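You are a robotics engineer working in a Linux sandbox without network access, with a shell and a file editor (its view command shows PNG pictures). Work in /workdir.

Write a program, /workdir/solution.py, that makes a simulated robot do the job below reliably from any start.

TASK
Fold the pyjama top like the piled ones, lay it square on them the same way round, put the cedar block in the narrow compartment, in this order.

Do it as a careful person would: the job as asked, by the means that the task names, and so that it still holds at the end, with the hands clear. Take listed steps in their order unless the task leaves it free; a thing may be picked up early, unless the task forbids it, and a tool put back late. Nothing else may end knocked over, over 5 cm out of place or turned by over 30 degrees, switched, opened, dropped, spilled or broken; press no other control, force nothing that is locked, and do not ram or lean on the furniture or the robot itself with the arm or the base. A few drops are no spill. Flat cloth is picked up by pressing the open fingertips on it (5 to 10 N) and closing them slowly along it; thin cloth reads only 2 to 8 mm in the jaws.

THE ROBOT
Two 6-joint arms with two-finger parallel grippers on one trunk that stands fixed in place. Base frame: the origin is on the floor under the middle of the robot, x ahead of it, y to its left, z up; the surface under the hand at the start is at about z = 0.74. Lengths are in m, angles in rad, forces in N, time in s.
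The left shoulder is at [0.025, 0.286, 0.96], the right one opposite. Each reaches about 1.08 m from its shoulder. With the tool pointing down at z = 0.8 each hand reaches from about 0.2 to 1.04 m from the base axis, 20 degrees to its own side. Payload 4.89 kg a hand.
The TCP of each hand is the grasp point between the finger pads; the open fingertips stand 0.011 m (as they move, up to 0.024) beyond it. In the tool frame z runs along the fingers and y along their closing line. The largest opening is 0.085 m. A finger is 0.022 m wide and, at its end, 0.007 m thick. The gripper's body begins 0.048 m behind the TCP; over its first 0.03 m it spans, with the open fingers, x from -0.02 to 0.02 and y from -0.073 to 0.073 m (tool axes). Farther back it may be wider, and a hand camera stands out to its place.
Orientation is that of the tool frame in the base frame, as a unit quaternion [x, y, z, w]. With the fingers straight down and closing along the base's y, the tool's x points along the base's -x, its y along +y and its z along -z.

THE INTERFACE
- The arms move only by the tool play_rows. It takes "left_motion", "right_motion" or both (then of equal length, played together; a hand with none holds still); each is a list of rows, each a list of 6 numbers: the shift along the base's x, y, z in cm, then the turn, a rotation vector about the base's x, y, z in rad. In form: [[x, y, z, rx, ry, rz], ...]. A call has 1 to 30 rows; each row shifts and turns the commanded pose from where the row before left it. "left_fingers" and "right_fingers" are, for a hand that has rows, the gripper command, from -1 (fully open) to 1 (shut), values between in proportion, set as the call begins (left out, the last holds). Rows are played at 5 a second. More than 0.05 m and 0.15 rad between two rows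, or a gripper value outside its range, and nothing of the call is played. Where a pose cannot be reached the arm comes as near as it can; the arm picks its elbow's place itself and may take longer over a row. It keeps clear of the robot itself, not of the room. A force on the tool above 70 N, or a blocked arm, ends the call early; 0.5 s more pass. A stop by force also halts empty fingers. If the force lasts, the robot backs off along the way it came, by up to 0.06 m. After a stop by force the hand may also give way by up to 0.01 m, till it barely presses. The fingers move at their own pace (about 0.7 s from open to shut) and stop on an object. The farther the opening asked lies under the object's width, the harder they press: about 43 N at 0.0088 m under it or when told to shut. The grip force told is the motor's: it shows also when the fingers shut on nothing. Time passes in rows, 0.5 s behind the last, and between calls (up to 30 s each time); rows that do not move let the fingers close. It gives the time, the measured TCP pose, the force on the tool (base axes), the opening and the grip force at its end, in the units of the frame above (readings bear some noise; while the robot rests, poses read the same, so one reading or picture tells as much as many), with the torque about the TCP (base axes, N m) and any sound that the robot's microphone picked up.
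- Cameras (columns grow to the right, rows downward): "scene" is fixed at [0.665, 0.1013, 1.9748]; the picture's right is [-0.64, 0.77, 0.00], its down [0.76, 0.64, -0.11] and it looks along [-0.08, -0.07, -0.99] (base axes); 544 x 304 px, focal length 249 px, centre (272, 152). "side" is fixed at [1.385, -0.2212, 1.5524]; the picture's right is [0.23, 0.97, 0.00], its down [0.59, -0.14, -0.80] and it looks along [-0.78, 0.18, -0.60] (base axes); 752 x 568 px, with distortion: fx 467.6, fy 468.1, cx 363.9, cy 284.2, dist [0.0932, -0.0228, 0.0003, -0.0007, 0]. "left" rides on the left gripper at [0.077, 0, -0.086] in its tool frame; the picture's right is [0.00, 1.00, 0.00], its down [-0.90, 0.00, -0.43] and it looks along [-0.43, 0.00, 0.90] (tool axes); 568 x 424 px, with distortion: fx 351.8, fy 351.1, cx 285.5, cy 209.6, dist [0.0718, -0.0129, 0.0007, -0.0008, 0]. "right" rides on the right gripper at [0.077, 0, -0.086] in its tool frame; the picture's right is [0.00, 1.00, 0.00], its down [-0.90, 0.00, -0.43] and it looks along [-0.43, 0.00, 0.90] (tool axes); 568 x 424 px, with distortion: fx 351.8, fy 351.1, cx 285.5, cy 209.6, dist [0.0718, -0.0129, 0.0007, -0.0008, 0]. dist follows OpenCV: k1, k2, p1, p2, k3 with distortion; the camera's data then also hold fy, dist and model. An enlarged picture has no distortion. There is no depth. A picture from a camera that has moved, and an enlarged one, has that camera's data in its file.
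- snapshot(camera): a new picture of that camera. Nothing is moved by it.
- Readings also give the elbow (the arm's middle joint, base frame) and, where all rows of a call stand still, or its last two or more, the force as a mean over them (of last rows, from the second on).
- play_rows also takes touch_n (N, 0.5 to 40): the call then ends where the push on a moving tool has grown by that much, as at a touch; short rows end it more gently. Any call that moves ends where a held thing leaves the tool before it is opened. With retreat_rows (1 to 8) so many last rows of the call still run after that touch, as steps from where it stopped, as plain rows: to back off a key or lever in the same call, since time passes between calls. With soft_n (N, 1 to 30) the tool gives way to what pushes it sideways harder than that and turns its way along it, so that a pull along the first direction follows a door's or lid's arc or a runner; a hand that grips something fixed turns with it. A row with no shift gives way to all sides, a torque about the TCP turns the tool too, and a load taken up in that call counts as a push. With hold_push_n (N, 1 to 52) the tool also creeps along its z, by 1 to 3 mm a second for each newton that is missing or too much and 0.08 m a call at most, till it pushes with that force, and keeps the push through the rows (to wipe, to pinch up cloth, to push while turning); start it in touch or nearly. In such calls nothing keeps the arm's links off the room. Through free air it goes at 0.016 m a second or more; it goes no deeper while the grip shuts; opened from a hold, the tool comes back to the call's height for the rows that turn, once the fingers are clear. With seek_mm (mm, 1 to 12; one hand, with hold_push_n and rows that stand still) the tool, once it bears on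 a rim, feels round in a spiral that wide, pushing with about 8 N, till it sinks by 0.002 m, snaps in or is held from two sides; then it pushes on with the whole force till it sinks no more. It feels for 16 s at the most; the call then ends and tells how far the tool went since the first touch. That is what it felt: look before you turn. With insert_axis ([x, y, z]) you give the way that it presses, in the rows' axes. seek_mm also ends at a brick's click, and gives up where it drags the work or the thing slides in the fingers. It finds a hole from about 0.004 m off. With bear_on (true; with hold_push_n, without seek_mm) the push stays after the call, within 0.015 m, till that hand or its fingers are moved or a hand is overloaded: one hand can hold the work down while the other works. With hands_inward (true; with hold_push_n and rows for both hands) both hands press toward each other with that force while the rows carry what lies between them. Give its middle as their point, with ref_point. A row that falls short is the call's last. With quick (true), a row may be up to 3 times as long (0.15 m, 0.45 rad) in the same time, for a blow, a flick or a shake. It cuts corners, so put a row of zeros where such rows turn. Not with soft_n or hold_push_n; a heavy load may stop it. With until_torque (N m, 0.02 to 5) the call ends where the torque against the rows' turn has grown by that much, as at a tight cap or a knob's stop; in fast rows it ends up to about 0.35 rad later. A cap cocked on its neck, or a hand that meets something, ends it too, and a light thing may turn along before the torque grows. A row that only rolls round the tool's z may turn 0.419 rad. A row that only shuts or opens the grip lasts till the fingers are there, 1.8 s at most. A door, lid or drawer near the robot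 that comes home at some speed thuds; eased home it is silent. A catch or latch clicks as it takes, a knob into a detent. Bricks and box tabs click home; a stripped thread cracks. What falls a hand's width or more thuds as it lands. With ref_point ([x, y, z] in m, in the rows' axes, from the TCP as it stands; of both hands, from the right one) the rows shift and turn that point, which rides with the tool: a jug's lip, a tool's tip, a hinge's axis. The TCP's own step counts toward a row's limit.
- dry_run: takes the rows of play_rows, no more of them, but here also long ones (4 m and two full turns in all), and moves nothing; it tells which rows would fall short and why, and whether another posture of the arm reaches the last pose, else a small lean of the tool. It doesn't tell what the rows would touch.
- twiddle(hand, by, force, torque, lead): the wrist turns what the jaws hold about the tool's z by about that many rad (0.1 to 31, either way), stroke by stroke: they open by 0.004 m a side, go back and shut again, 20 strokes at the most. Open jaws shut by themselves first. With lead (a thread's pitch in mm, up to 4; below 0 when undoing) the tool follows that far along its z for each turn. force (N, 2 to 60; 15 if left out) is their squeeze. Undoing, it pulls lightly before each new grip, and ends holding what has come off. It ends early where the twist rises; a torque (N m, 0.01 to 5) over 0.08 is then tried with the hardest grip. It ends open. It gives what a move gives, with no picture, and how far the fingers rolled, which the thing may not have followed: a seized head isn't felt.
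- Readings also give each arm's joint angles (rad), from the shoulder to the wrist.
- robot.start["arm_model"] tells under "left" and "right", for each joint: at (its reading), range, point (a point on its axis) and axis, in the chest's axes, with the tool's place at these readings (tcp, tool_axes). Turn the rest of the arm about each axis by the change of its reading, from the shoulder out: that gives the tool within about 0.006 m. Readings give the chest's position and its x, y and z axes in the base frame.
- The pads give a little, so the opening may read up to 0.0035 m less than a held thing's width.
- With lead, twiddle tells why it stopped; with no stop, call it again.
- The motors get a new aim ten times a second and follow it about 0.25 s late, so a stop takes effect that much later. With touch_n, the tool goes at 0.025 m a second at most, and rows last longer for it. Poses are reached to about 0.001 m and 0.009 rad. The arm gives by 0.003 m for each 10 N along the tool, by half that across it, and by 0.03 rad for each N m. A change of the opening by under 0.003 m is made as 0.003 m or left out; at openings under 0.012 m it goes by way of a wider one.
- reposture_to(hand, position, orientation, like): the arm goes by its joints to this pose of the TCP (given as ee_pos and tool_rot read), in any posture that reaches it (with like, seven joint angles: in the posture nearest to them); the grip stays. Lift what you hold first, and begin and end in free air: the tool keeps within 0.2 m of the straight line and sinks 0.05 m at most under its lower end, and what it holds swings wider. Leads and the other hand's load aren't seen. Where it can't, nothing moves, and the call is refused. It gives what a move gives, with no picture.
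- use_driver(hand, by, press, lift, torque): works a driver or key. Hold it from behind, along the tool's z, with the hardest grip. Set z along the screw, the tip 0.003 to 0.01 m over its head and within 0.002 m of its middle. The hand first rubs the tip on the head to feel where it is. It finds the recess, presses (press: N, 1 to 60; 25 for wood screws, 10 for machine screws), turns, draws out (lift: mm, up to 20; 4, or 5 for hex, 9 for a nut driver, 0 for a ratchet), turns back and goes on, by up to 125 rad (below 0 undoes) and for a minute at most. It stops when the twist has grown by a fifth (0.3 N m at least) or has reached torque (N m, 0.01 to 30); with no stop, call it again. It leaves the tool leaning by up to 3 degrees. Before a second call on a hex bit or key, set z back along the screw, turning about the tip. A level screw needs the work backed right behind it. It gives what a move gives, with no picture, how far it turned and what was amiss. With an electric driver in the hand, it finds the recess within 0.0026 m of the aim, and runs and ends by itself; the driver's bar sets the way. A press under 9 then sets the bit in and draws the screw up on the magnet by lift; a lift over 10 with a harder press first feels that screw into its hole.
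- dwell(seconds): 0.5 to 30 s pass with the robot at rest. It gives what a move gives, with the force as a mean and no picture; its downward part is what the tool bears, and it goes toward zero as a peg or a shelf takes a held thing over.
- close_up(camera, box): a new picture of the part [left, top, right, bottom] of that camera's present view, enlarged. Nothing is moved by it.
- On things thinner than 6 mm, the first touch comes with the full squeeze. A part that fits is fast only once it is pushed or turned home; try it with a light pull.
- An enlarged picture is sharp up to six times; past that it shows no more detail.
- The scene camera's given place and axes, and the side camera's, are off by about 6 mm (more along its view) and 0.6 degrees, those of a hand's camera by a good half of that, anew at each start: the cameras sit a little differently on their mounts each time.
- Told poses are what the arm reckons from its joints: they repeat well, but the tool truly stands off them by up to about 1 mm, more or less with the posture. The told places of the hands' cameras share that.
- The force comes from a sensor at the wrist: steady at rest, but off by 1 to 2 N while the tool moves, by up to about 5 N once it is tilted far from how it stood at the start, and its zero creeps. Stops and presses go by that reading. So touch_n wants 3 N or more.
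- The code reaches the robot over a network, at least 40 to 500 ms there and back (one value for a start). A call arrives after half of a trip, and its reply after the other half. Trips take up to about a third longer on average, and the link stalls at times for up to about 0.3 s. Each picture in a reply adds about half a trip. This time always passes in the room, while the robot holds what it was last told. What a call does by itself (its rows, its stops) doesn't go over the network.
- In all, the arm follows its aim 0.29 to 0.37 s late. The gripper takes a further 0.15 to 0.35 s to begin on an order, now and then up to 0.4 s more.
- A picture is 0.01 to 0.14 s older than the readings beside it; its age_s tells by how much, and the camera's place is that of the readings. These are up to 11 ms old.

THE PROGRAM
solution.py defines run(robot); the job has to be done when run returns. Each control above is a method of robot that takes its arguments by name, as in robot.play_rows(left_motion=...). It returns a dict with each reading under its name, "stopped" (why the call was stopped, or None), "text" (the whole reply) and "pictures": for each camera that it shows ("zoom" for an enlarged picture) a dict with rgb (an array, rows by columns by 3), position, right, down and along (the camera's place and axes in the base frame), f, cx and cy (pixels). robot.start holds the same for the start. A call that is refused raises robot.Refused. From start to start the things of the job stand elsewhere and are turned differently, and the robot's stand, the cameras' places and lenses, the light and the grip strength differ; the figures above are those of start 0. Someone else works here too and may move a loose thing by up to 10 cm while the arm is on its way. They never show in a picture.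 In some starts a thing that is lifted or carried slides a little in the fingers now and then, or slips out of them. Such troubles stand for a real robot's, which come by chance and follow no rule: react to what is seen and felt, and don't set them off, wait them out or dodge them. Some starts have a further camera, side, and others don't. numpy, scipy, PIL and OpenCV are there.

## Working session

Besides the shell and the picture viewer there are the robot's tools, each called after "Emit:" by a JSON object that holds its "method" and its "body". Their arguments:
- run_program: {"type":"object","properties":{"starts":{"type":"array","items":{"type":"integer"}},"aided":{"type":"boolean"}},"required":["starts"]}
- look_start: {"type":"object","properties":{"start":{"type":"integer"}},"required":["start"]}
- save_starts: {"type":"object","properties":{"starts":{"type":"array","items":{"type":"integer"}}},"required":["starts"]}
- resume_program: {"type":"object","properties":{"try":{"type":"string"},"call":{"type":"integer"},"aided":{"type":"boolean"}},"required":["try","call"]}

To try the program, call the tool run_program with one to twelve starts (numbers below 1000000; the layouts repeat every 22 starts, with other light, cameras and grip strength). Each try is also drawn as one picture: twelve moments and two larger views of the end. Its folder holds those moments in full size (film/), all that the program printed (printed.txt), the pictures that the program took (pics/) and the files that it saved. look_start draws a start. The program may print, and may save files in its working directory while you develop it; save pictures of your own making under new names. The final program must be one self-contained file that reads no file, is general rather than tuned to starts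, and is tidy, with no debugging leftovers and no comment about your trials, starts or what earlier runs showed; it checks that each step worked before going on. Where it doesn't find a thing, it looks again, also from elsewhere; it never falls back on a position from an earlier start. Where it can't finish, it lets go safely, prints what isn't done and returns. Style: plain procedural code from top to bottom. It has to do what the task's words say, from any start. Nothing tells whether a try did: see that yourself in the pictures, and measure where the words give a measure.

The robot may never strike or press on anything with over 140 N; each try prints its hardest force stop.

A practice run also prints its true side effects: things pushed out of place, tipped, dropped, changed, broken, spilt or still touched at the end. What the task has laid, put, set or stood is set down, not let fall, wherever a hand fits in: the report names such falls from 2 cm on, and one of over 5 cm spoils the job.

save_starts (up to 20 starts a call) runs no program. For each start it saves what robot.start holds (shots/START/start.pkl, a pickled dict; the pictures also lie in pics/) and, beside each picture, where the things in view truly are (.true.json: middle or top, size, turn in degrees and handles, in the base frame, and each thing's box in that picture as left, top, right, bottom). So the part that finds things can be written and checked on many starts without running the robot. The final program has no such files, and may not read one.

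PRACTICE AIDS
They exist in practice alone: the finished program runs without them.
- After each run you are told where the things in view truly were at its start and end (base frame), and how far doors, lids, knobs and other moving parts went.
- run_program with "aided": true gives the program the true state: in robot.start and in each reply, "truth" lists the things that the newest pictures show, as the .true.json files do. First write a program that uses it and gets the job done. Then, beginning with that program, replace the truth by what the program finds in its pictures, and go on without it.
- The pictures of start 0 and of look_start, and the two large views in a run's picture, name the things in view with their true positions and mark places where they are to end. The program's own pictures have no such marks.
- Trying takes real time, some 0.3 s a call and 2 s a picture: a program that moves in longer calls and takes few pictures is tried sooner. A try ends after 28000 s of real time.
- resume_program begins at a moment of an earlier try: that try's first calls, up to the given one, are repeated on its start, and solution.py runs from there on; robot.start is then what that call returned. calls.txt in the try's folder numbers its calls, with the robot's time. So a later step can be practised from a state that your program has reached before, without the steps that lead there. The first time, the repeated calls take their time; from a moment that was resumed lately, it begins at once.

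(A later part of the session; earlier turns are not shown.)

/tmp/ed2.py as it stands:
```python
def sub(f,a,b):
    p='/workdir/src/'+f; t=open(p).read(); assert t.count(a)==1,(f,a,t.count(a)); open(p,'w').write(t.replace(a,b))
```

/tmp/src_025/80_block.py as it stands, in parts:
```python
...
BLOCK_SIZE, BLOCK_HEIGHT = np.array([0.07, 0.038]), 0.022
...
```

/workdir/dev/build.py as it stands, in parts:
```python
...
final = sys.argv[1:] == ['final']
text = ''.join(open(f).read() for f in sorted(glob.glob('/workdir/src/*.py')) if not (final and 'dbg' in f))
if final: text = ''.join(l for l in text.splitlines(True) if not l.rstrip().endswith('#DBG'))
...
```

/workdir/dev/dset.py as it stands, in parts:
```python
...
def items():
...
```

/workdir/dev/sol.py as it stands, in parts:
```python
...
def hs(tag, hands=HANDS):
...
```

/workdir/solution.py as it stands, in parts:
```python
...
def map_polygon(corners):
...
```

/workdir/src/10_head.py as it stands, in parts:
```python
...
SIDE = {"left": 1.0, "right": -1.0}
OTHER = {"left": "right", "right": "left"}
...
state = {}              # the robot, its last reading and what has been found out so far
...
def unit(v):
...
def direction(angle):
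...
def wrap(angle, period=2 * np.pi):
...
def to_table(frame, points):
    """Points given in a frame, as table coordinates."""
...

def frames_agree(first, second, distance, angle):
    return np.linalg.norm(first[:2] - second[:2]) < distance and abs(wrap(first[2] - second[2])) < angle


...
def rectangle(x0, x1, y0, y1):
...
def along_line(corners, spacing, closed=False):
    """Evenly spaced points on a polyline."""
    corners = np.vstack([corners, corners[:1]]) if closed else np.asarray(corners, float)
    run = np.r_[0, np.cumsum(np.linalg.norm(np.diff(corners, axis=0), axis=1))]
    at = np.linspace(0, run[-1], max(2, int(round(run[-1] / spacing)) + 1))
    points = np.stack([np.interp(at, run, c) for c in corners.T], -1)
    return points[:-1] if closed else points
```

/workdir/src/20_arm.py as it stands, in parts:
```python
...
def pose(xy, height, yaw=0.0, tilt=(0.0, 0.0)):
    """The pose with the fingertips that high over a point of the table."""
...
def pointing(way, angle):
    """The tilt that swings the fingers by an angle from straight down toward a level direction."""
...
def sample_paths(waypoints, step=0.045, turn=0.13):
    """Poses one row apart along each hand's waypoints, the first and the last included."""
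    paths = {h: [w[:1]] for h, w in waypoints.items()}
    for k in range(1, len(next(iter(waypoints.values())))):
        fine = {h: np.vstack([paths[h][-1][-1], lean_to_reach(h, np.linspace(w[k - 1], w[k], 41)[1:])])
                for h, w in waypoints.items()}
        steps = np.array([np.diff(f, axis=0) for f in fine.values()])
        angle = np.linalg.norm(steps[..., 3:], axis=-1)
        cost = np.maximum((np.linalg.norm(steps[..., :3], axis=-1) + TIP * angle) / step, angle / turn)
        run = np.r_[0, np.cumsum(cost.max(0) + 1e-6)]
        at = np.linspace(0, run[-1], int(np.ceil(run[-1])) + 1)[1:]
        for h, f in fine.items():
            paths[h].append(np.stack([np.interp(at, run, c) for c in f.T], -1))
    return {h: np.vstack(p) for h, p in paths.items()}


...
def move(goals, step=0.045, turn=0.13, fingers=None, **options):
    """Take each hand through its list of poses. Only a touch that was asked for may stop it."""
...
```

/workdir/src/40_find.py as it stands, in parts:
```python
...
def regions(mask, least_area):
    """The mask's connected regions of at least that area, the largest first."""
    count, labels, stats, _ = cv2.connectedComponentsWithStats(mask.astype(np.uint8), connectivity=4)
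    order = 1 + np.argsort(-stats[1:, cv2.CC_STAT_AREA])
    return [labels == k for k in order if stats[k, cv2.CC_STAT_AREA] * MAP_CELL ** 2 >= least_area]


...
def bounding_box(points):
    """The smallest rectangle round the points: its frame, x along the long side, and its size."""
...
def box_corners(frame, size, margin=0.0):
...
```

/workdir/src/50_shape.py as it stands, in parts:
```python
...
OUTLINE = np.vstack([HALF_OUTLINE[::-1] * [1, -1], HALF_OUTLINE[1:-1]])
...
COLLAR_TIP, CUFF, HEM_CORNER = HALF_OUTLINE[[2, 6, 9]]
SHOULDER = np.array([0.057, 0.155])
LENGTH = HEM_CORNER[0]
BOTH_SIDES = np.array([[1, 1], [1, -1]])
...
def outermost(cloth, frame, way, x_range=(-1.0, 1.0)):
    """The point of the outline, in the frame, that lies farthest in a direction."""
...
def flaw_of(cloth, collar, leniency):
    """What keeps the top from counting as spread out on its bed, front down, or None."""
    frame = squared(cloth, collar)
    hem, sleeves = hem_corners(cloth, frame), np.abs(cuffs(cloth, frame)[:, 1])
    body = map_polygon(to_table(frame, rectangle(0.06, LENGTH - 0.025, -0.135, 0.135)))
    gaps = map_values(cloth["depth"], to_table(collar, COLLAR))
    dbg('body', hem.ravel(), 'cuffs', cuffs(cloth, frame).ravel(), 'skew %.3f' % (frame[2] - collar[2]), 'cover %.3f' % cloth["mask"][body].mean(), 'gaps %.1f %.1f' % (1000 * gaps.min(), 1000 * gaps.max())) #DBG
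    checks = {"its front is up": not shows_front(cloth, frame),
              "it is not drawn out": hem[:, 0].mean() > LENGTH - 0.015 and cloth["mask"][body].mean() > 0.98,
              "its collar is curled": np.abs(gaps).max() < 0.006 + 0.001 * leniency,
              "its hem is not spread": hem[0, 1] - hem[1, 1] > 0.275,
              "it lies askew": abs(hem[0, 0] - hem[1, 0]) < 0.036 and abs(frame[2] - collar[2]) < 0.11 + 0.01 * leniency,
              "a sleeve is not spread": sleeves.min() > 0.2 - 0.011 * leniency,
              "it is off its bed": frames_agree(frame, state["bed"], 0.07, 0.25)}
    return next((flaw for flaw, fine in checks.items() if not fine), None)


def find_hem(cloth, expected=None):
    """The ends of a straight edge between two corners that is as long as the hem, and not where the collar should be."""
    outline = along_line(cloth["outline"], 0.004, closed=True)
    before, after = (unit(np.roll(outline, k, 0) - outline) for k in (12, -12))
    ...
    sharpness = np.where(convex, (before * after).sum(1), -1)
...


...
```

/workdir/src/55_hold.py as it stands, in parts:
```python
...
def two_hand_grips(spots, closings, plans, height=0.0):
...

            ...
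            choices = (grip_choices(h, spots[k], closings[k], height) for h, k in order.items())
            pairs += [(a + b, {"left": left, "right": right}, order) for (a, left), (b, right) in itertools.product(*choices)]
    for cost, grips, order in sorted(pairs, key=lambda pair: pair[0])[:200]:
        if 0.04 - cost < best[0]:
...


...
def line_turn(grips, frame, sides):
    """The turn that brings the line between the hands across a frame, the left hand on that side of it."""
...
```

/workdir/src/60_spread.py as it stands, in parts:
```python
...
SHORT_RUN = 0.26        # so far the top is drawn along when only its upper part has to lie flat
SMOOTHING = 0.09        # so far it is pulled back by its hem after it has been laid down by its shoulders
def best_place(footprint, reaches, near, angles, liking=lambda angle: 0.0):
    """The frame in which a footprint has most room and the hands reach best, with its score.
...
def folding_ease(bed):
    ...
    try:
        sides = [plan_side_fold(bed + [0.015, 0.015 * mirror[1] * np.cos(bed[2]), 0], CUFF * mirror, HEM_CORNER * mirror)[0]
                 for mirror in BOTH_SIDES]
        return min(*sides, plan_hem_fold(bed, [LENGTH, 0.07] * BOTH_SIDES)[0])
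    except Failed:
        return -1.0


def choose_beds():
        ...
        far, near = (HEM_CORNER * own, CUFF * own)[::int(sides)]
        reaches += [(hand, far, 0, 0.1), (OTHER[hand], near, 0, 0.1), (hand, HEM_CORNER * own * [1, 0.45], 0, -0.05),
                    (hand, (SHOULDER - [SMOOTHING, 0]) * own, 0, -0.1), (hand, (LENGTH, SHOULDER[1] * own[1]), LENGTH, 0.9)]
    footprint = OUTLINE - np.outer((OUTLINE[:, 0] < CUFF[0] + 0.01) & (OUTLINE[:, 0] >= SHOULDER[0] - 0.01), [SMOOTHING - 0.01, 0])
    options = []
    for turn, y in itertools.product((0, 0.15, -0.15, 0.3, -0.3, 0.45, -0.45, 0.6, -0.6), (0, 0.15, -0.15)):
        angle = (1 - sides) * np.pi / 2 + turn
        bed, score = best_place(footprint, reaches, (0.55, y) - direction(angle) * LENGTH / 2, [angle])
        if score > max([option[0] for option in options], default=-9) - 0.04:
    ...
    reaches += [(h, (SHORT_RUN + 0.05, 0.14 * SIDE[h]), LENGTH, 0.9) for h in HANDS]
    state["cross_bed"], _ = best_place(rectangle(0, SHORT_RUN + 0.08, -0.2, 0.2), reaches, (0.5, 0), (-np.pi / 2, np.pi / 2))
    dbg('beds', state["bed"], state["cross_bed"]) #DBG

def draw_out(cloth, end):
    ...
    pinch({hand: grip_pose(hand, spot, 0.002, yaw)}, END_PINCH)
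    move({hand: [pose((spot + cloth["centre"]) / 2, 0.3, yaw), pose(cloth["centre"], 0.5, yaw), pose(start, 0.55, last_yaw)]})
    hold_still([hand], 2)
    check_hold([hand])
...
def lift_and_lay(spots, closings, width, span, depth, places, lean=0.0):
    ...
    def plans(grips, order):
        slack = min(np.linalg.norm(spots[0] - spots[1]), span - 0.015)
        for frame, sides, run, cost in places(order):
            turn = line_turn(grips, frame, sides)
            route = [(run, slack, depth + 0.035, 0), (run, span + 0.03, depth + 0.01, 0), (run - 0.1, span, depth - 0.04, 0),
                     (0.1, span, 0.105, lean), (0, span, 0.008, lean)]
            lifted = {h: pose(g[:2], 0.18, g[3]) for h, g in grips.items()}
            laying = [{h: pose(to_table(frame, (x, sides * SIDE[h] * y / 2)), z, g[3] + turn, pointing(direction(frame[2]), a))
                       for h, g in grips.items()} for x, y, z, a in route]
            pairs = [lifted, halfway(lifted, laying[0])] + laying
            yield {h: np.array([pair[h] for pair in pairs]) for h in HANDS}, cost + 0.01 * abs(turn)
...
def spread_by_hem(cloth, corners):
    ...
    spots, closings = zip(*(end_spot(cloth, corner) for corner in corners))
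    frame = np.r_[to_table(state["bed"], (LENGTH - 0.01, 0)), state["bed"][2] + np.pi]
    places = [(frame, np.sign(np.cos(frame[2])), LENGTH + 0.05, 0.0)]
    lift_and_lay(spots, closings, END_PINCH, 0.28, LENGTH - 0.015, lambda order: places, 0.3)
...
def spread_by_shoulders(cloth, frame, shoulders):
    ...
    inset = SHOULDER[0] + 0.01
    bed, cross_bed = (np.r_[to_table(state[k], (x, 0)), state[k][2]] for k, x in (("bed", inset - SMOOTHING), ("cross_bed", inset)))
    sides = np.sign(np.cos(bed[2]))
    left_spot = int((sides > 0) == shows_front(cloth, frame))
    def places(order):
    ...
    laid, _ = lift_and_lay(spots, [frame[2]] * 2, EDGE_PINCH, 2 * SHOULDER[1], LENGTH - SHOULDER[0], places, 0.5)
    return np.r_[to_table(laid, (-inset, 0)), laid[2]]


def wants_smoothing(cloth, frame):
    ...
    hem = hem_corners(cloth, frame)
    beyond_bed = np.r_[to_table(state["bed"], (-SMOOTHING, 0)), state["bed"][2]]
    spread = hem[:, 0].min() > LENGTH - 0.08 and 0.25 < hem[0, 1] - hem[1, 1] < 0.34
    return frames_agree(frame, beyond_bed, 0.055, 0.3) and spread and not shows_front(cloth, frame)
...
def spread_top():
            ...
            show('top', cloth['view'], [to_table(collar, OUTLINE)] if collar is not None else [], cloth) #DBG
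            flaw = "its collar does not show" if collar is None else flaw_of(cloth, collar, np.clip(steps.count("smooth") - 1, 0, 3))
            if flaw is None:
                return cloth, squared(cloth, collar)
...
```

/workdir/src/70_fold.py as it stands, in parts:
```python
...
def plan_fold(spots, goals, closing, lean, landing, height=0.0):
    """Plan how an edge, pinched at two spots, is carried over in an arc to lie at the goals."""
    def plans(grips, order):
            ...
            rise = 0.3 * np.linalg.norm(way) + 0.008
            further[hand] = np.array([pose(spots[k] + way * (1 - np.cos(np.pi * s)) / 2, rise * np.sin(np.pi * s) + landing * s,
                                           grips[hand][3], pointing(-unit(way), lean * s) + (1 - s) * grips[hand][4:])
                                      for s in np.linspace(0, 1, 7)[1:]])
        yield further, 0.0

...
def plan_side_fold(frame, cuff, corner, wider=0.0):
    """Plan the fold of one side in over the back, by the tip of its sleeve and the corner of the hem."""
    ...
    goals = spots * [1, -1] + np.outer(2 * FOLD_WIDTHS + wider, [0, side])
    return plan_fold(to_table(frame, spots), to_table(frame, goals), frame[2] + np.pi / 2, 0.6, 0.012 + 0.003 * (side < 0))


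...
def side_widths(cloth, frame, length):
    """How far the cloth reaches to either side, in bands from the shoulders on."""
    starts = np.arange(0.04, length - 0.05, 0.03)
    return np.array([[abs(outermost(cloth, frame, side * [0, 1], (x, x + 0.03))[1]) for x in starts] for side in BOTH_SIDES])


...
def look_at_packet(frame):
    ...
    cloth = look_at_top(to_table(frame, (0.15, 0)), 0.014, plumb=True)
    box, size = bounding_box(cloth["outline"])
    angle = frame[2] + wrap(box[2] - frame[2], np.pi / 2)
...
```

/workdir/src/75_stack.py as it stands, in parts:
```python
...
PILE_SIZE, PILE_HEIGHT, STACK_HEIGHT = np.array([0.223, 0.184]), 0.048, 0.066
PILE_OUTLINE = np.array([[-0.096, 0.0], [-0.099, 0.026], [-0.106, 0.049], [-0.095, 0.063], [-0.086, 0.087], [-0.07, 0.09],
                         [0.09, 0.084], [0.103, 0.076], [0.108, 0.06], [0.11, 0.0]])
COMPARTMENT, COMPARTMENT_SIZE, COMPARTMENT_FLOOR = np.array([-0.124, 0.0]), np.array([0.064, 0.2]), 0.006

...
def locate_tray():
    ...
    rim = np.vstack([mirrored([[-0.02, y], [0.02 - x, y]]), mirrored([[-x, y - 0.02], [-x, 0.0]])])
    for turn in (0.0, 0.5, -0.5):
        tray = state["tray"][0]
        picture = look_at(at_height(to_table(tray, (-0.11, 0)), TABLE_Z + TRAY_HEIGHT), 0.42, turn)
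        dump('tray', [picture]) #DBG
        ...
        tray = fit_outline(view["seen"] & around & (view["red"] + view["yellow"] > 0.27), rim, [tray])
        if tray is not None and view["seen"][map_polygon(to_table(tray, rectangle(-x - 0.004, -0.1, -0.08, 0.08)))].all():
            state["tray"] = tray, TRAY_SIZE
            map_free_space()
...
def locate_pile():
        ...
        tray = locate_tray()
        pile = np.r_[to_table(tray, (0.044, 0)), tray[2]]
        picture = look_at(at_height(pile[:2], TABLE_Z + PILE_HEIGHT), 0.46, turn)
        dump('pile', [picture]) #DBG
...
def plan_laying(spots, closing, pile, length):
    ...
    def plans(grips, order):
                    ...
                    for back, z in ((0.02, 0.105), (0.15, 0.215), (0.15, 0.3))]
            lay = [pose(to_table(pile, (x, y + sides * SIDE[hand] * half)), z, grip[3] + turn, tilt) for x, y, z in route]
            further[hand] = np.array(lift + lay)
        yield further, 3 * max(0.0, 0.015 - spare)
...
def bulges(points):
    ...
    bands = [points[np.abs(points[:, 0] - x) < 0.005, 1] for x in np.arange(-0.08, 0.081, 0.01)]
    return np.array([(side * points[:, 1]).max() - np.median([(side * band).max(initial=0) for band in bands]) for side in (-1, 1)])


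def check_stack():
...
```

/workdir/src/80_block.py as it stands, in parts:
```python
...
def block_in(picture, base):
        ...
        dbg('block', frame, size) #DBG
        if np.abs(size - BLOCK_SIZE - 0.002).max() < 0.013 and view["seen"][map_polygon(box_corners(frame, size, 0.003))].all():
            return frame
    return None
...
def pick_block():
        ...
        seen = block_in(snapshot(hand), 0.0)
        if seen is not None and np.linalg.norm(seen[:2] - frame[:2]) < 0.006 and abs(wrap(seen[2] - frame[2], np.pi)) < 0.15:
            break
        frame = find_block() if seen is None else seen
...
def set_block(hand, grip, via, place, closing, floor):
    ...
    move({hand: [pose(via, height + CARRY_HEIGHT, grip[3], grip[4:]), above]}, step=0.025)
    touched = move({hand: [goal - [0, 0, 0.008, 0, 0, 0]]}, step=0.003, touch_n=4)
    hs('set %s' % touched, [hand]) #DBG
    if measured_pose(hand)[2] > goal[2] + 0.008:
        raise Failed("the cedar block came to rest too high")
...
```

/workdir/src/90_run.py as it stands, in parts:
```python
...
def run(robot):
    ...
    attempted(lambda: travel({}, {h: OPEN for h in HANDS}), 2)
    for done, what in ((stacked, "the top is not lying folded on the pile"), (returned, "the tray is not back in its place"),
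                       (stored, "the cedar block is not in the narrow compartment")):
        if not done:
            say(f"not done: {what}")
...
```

```bash
cd /workdir; cat > /tmp/e4.py <<'E'
import sys,glob; sys.path.insert(0,'/tmp')
from ed2 import sub
for f in sorted(glob.glob('/workdir/src/*.py')):
    t=open(f).read().strip('\n')+'\n'
    open(f,'w').write(t if '10_head' in f else '\n\n'+t)
sub('10_head.py','''    run = np.r_[0, np.cumsum(np.linalg.norm(np.diff(corners, axis=0), axis=1))]
    at = np.linspace(0, run[-1], max(2, int(round(run[-1] / spacing)) + 1))
    points = np.stack([np.interp(at, run, c) for c in corners.T], -1)
''','''    along = np.r_[0, np.cumsum(np.linalg.norm(np.diff(corners, axis=0), axis=1))]
    at = np.linspace(0, along[-1], max(2, int(round(along[-1] / spacing)) + 1))
    points = np.stack([np.interp(at, along, c) for c in corners.T], -1)
''')
sub('20_arm.py','''        run = np.r_[0, np.cumsum(cost.max(0) + 1e-6)]
        at = np.linspace(0, run[-1], int(np.ceil(run[-1])) + 1)[1:]
        for h, f in fine.items():
            paths[h].append(np.stack([np.interp(at, run, c) for c in f.T], -1))
''','''        rows = np.r_[0, np.cumsum(cost.max(0) + 1e-6)]
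        at = np.linspace(0, rows[-1], int(np.ceil(rows[-1])) + 1)[1:]
        for h, f in fine.items():
            paths[h].append(np.stack([np.interp(at, rows, c) for c in f.T], -1))
''')
sub('40_find.py','count, labels, stats, _ =','_, labels, stats, _ =')
sub('50_shape.py','''              "it lies askew": abs(hem[0, 0] - hem[1, 0]) < 0.036 and abs(frame[2] - collar[2]) < 0.11 + 0.01 * leniency,
''','''              "it lies askew": np.ptp(hem[:, 0]) < 0.036 and abs(frame[2] - collar[2]) < 0.11 + 0.01 * leniency,
''')
sub('50_shape.py','''"""The ends of a straight edge between two corners that is as long as the hem, and not where the collar should be."""''',
 '''"""The two corners of a straight edge that is as long as the hem and not where the collar should be."""''')
sub('55_hold.py','''            pairs += [(a + b, {"left": left, "right": right}, order) for (a, left), (b, right) in itertools.product(*choices)]
''','''            for (a, left), (b, right) in itertools.product(*choices):
                pairs.append((a + b, {"left": left, "right": right}, order))
''')
sub('60_spread.py','''    try:
        sides = [plan_side_fold(bed + [0.015, 0.015 * mirror[1] * np.cos(bed[2]), 0], CUFF * mirror, HEM_CORNER * mirror)[0]
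                 for mirror in BOTH_SIDES]
''','''    off = 0.015 * np.array([1, np.cos(bed[2])])
    try:
        sides = [plan_side_fold(bed + np.r_[off * side, 0], CUFF * side, HEM_CORNER * side)[0] for side in BOTH_SIDES]
''')
sub('60_spread.py','''        reaches += [(hand, far, 0, 0.1), (OTHER[hand], near, 0, 0.1), (hand, HEM_CORNER * own * [1, 0.45], 0, -0.05),
                    (hand, (SHOULDER - [SMOOTHING, 0]) * own, 0, -0.1), (hand, (LENGTH, SHOULDER[1] * own[1]), LENGTH, 0.9)]
    footprint = OUTLINE - np.outer((OUTLINE[:, 0] < CUFF[0] + 0.01) & (OUTLINE[:, 0] >= SHOULDER[0] - 0.01), [SMOOTHING - 0.01, 0])
''','''        reaches += [(hand, far, 0, 0.1), (OTHER[hand], near, 0, 0.1),
                    (hand, HEM_CORNER * own * [1, 0.45], 0, -0.05),
                    (hand, (SHOULDER - [SMOOTHING, 0]) * own, 0, -0.1),
                    (hand, (LENGTH, SHOULDER[1] * own[1]), LENGTH, 0.9)]
    sleeve_tops = (OUTLINE[:, 0] < CUFF[0] + 0.01) & (OUTLINE[:, 0] >= SHOULDER[0] - 0.01)
    footprint = OUTLINE - np.outer(sleeve_tops, [SMOOTHING - 0.01, 0])
''')
sub('60_spread.py','''    state["cross_bed"], _ = best_place(rectangle(0, SHORT_RUN + 0.08, -0.2, 0.2), reaches, (0.5, 0), (-np.pi / 2, np.pi / 2))
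''','''    footprint = rectangle(0, SHORT_RUN + 0.08, -0.2, 0.2)
    state["cross_bed"], _ = best_place(footprint, reaches, (0.5, 0), (-np.pi / 2, np.pi / 2))
''')
sub('60_spread.py','''    move({hand: [pose((spot + cloth["centre"]) / 2, 0.3, yaw), pose(cloth["centre"], 0.5, yaw), pose(start, 0.55, last_yaw)]})
''','''    middle = cloth["centre"]
    move({hand: [pose((spot + middle) / 2, 0.3, yaw), pose(middle, 0.5, yaw), pose(start, 0.55, last_yaw)]})
''')
sub('60_spread.py','''        for frame, sides, run, cost in places(order):
            turn = line_turn(grips, frame, sides)
            route = [(run, slack, depth + 0.035, 0), (run, span + 0.03, depth + 0.01, 0), (run - 0.1, span, depth - 0.04, 0),
                     (0.1, span, 0.105, lean), (0, span, 0.008, lean)]
            lifted = {h: pose(g[:2], 0.18, g[3]) for h, g in grips.items()}
            laying = [{h: pose(to_table(frame, (x, sides * SIDE[h] * y / 2)), z, g[3] + turn, pointing(direction(frame[2]), a))
                       for h, g in grips.items()} for x, y, z, a in route]
''','''        for frame, sides, way, cost in places(order):
            turn, tilt = line_turn(grips, frame, sides), pointing(direction(frame[2]), lean)
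            route = [(way, slack, depth + 0.035, 0), (way, span + 0.03, depth + 0.01, 0),
                     (way - 0.1, span, depth - 0.04, 0), (0.1, span, 0.105, 1), (0, span, 0.008, 1)]
            lifted = {h: pose(g[:2], 0.18, g[3]) for h, g in grips.items()}
            laying = [{h: pose(to_table(frame, (x, sides * SIDE[h] * y / 2)), z, g[3] + turn, leaning * tilt)
                       for h, g in grips.items()} for x, y, z, leaning in route]
''')
sub('60_spread.py','''    bed, cross_bed = (np.r_[to_table(state[k], (x, 0)), state[k][2]] for k, x in (("bed", inset - SMOOTHING), ("cross_bed", inset)))
''','''    bed, cross_bed = advanced(state["bed"], inset - SMOOTHING), advanced(state["cross_bed"], inset)
''')
sub('60_spread.py','''    return np.r_[to_table(laid, (-inset, 0)), laid[2]]
''','''    return advanced(laid, -inset)
''')
sub('60_spread.py','''    beyond_bed = np.r_[to_table(state["bed"], (-SMOOTHING, 0)), state["bed"][2]]
''','''    beyond_bed = advanced(state["bed"], -SMOOTHING)
''')
sub('60_spread.py','''    frame = np.r_[to_table(state["bed"], (LENGTH - 0.01, 0)), state["bed"][2] + np.pi]
''','''    frame = advanced(state["bed"], LENGTH - 0.01) + [0, 0, np.pi]
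''')
sub('75_stack.py','''        pile = np.r_[to_table(tray, (0.044, 0)), tray[2]]
''','''        pile = advanced(tray, 0.044)
''')
sub('10_head.py','''def frames_agree(''','''def advanced(frame, distance):
    """The frame moved along its own x."""
    return np.r_[to_table(frame, (distance, 0)), frame[2]]


def frames_agree(''')
sub('60_spread.py','''            flaw = "its collar does not show" if collar is None else flaw_of(cloth, collar, np.clip(steps.count("smooth") - 1, 0, 3))
''','''            leniency = np.clip(steps.count("smooth") - 1, 0, 3)
            flaw = "its collar does not show" if collar is None else flaw_of(cloth, collar, leniency)
''')
sub('70_fold.py','''            further[hand] = np.array([pose(spots[k] + way * (1 - np.cos(np.pi * s)) / 2, rise * np.sin(np.pi * s) + landing * s,
                                           grips[hand][3], pointing(-unit(way), lean * s) + (1 - s) * grips[hand][4:])
''','''            further[hand] = np.array([pose(spots[k] + way * (1 - np.cos(np.pi * s)) / 2,
                                           rise * np.sin(np.pi * s) + landing * s, grips[hand][3],
                                           pointing(-unit(way), lean * s) + (1 - s) * grips[hand][4:])
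''')
sub('70_fold.py','''    return plan_fold(to_table(frame, spots), to_table(frame, goals), frame[2] + np.pi / 2, 0.6, 0.012 + 0.003 * (side < 0))
''','''    landing = 0.012 if side > 0 else 0.015
    return plan_fold(to_table(frame, spots), to_table(frame, goals), frame[2] + np.pi / 2, 0.6, landing)
''')
sub('70_fold.py','''    starts = np.arange(0.04, length - 0.05, 0.03)
    return np.array([[abs(outermost(cloth, frame, side * [0, 1], (x, x + 0.03))[1]) for x in starts] for side in BOTH_SIDES])
''','''    bands = [(x, x + 0.03) for x in np.arange(0.04, length - 0.05, 0.03)]
    return np.abs([[outermost(cloth, frame, side * [0, 1], band)[1] for band in bands] for side in BOTH_SIDES])
''')
sub('70_fold.py','box, size = bounding_box(cloth["outline"])','box, _ = bounding_box(cloth["outline"])')
sub('75_stack.py','''PILE_OUTLINE = np.array([[-0.096, 0.0], [-0.099, 0.026], [-0.106, 0.049], [-0.095, 0.063], [-0.086, 0.087], [-0.07, 0.09],
                         [0.09, 0.084], [0.103, 0.076], [0.108, 0.06], [0.11, 0.0]])
''','''PILE_OUTLINE = np.array([[-0.096, 0.0], [-0.099, 0.026], [-0.106, 0.049], [-0.095, 0.063], [-0.086, 0.087],
                         [-0.07, 0.09], [0.09, 0.084], [0.103, 0.076], [0.108, 0.06], [0.11, 0.0]])
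''')
sub('75_stack.py','''        if tray is not None and view["seen"][map_polygon(to_table(tray, rectangle(-x - 0.004, -0.1, -0.08, 0.08)))].all():
''','''        if tray is not None and view["seen"][map_polygon(to_table(tray, near_end))].all():
''')
sub('75_stack.py','''    for turn in (0.0, 0.5, -0.5):
        tray = state["tray"][0]
''','''    near_end = rectangle(-x - 0.004, -0.1, -0.08, 0.08)
    for turn in (0.0, 0.5, -0.5):
        tray = state["tray"][0]
''')
sub('75_stack.py','''            lay = [pose(to_table(pile, (x, y + sides * SIDE[hand] * half)), z, grip[3] + turn, tilt) for x, y, z in route]
''','''            beside = sides * SIDE[hand] * half
            lay = [pose(to_table(pile, (x, y + beside)), z, grip[3] + turn, tilt) for x, y, z in route]
''')
sub('75_stack.py','''    return np.array([(side * points[:, 1]).max() - np.median([(side * band).max(initial=0) for band in bands]) for side in (-1, 1)])
''','''    return np.array([(side * points[:, 1]).max() - np.median([(side * band).max(initial=0) for band in bands])
                     for side in (-1, 1)])
''')
sub('80_block.py','''        if np.abs(size - BLOCK_SIZE - 0.002).max() < 0.013 and view["seen"][map_polygon(box_corners(frame, size, 0.003))].all():
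''','''        whole = view["seen"][map_polygon(box_corners(frame, size, 0.003))].all()
        if whole and np.abs(size - BLOCK_SIZE - 0.002).max() < 0.013:
''')
sub('80_block.py','''        if seen is not None and np.linalg.norm(seen[:2] - frame[:2]) < 0.006 and abs(wrap(seen[2] - frame[2], np.pi)) < 0.15:
''','''        if seen is not None and frames_agree(seen, frame, 0.006, 0.15, np.pi):
''')
sub('10_head.py','''def frames_agree(first, second, distance, angle):
    return np.linalg.norm(first[:2] - second[:2]) < distance and abs(wrap(first[2] - second[2])) < angle
''','''def frames_agree(first, second, distance, angle, period=2 * np.pi):
    return np.linalg.norm(first[:2] - second[:2]) < distance and abs(wrap(first[2] - second[2], period)) < angle
''')
sub('80_block.py','''    touched = move({hand: [goal - [0, 0, 0.008, 0, 0, 0]]}, step=0.003, touch_n=4)
    hs('set %s' % touched, [hand]) #DBG
''','''    move({hand: [goal - [0, 0, 0.008, 0, 0, 0]]}, step=0.003, touch_n=4)
    hs('set', [hand]) #DBG
''')
sub('90_run.py','''    for done, what in ((stacked, "the top is not lying folded on the pile"), (returned, "the tray is not back in its place"),
''','''    for done, what in ((stacked, "the top is not lying folded on the pile"),
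                       (returned, "the tray is not back in its place"),
''')
E
python3 /tmp/e4.py; python3 dev/build.py; bash dev/plans.sh 2>&1 | cut -c1-200 | awk 'NR==1||NR==5||NR==12||NR==16||NR==20'; python3 dev/build.py final; awk 'length>120{print FILENAME": "FNR": "length}' solution.py; cp solution.py /tmp/final_a.py
```

```text
0.2s s0 near .21 pile [0.78 .33 .09] bed [ .76 -0.1 3.14] room .067 cross [ 0.5 0. -1.57] draw .06 resh .03 cross .02 crossF .02 bedF -0.10 smooth .03 hem .04 s0 .04 s1 .04 fh .03 lay .02
4.0s s4 near .31 pile [ 0.5 -0.38 3.07] bed [0.39 0. .15] room -0.018 cross [ .58 -0.02 1.57] draw .00 resh .03 cross .03 crossF .02 bedF -0.10 smooth .03 hem .04 s0 .02 s1 .02 fh .03 lay .03
0.8s s11 near .21 pile [ .39 -0.48 3.07] bed [ .34 -0.02 .15] room .032 cross [0.5 0. 1.57] draw .10 resh .03 cross .03 crossF .02 bedF -0.10 smooth .03 hem .04 s0 .04 s1 .04 fh .03 lay .01
1.3s s15 near .37 pile [0.94 .34 .07] bed [ 0.8 -0.05 3.14] room .015 cross [ .63 .08 -1.57] draw .24 resh .03 cross .02 crossF .02 bedF -0.10 smooth .03 hem .04 s0 .04 s1 .04 fh .03 lay .03
14.7s s19 near .46 pile [ .64 -0.33 -3.04] bed [0.5 .03 0. ] room -0.048 cross [ .69 -0.07 1.57] draw .00 resh .03 cross .02 crossF .02 bedF -0.10 smooth .03 hem .04 s0 -0.06 s1 -0.05 fh -0.01 lay .03
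```

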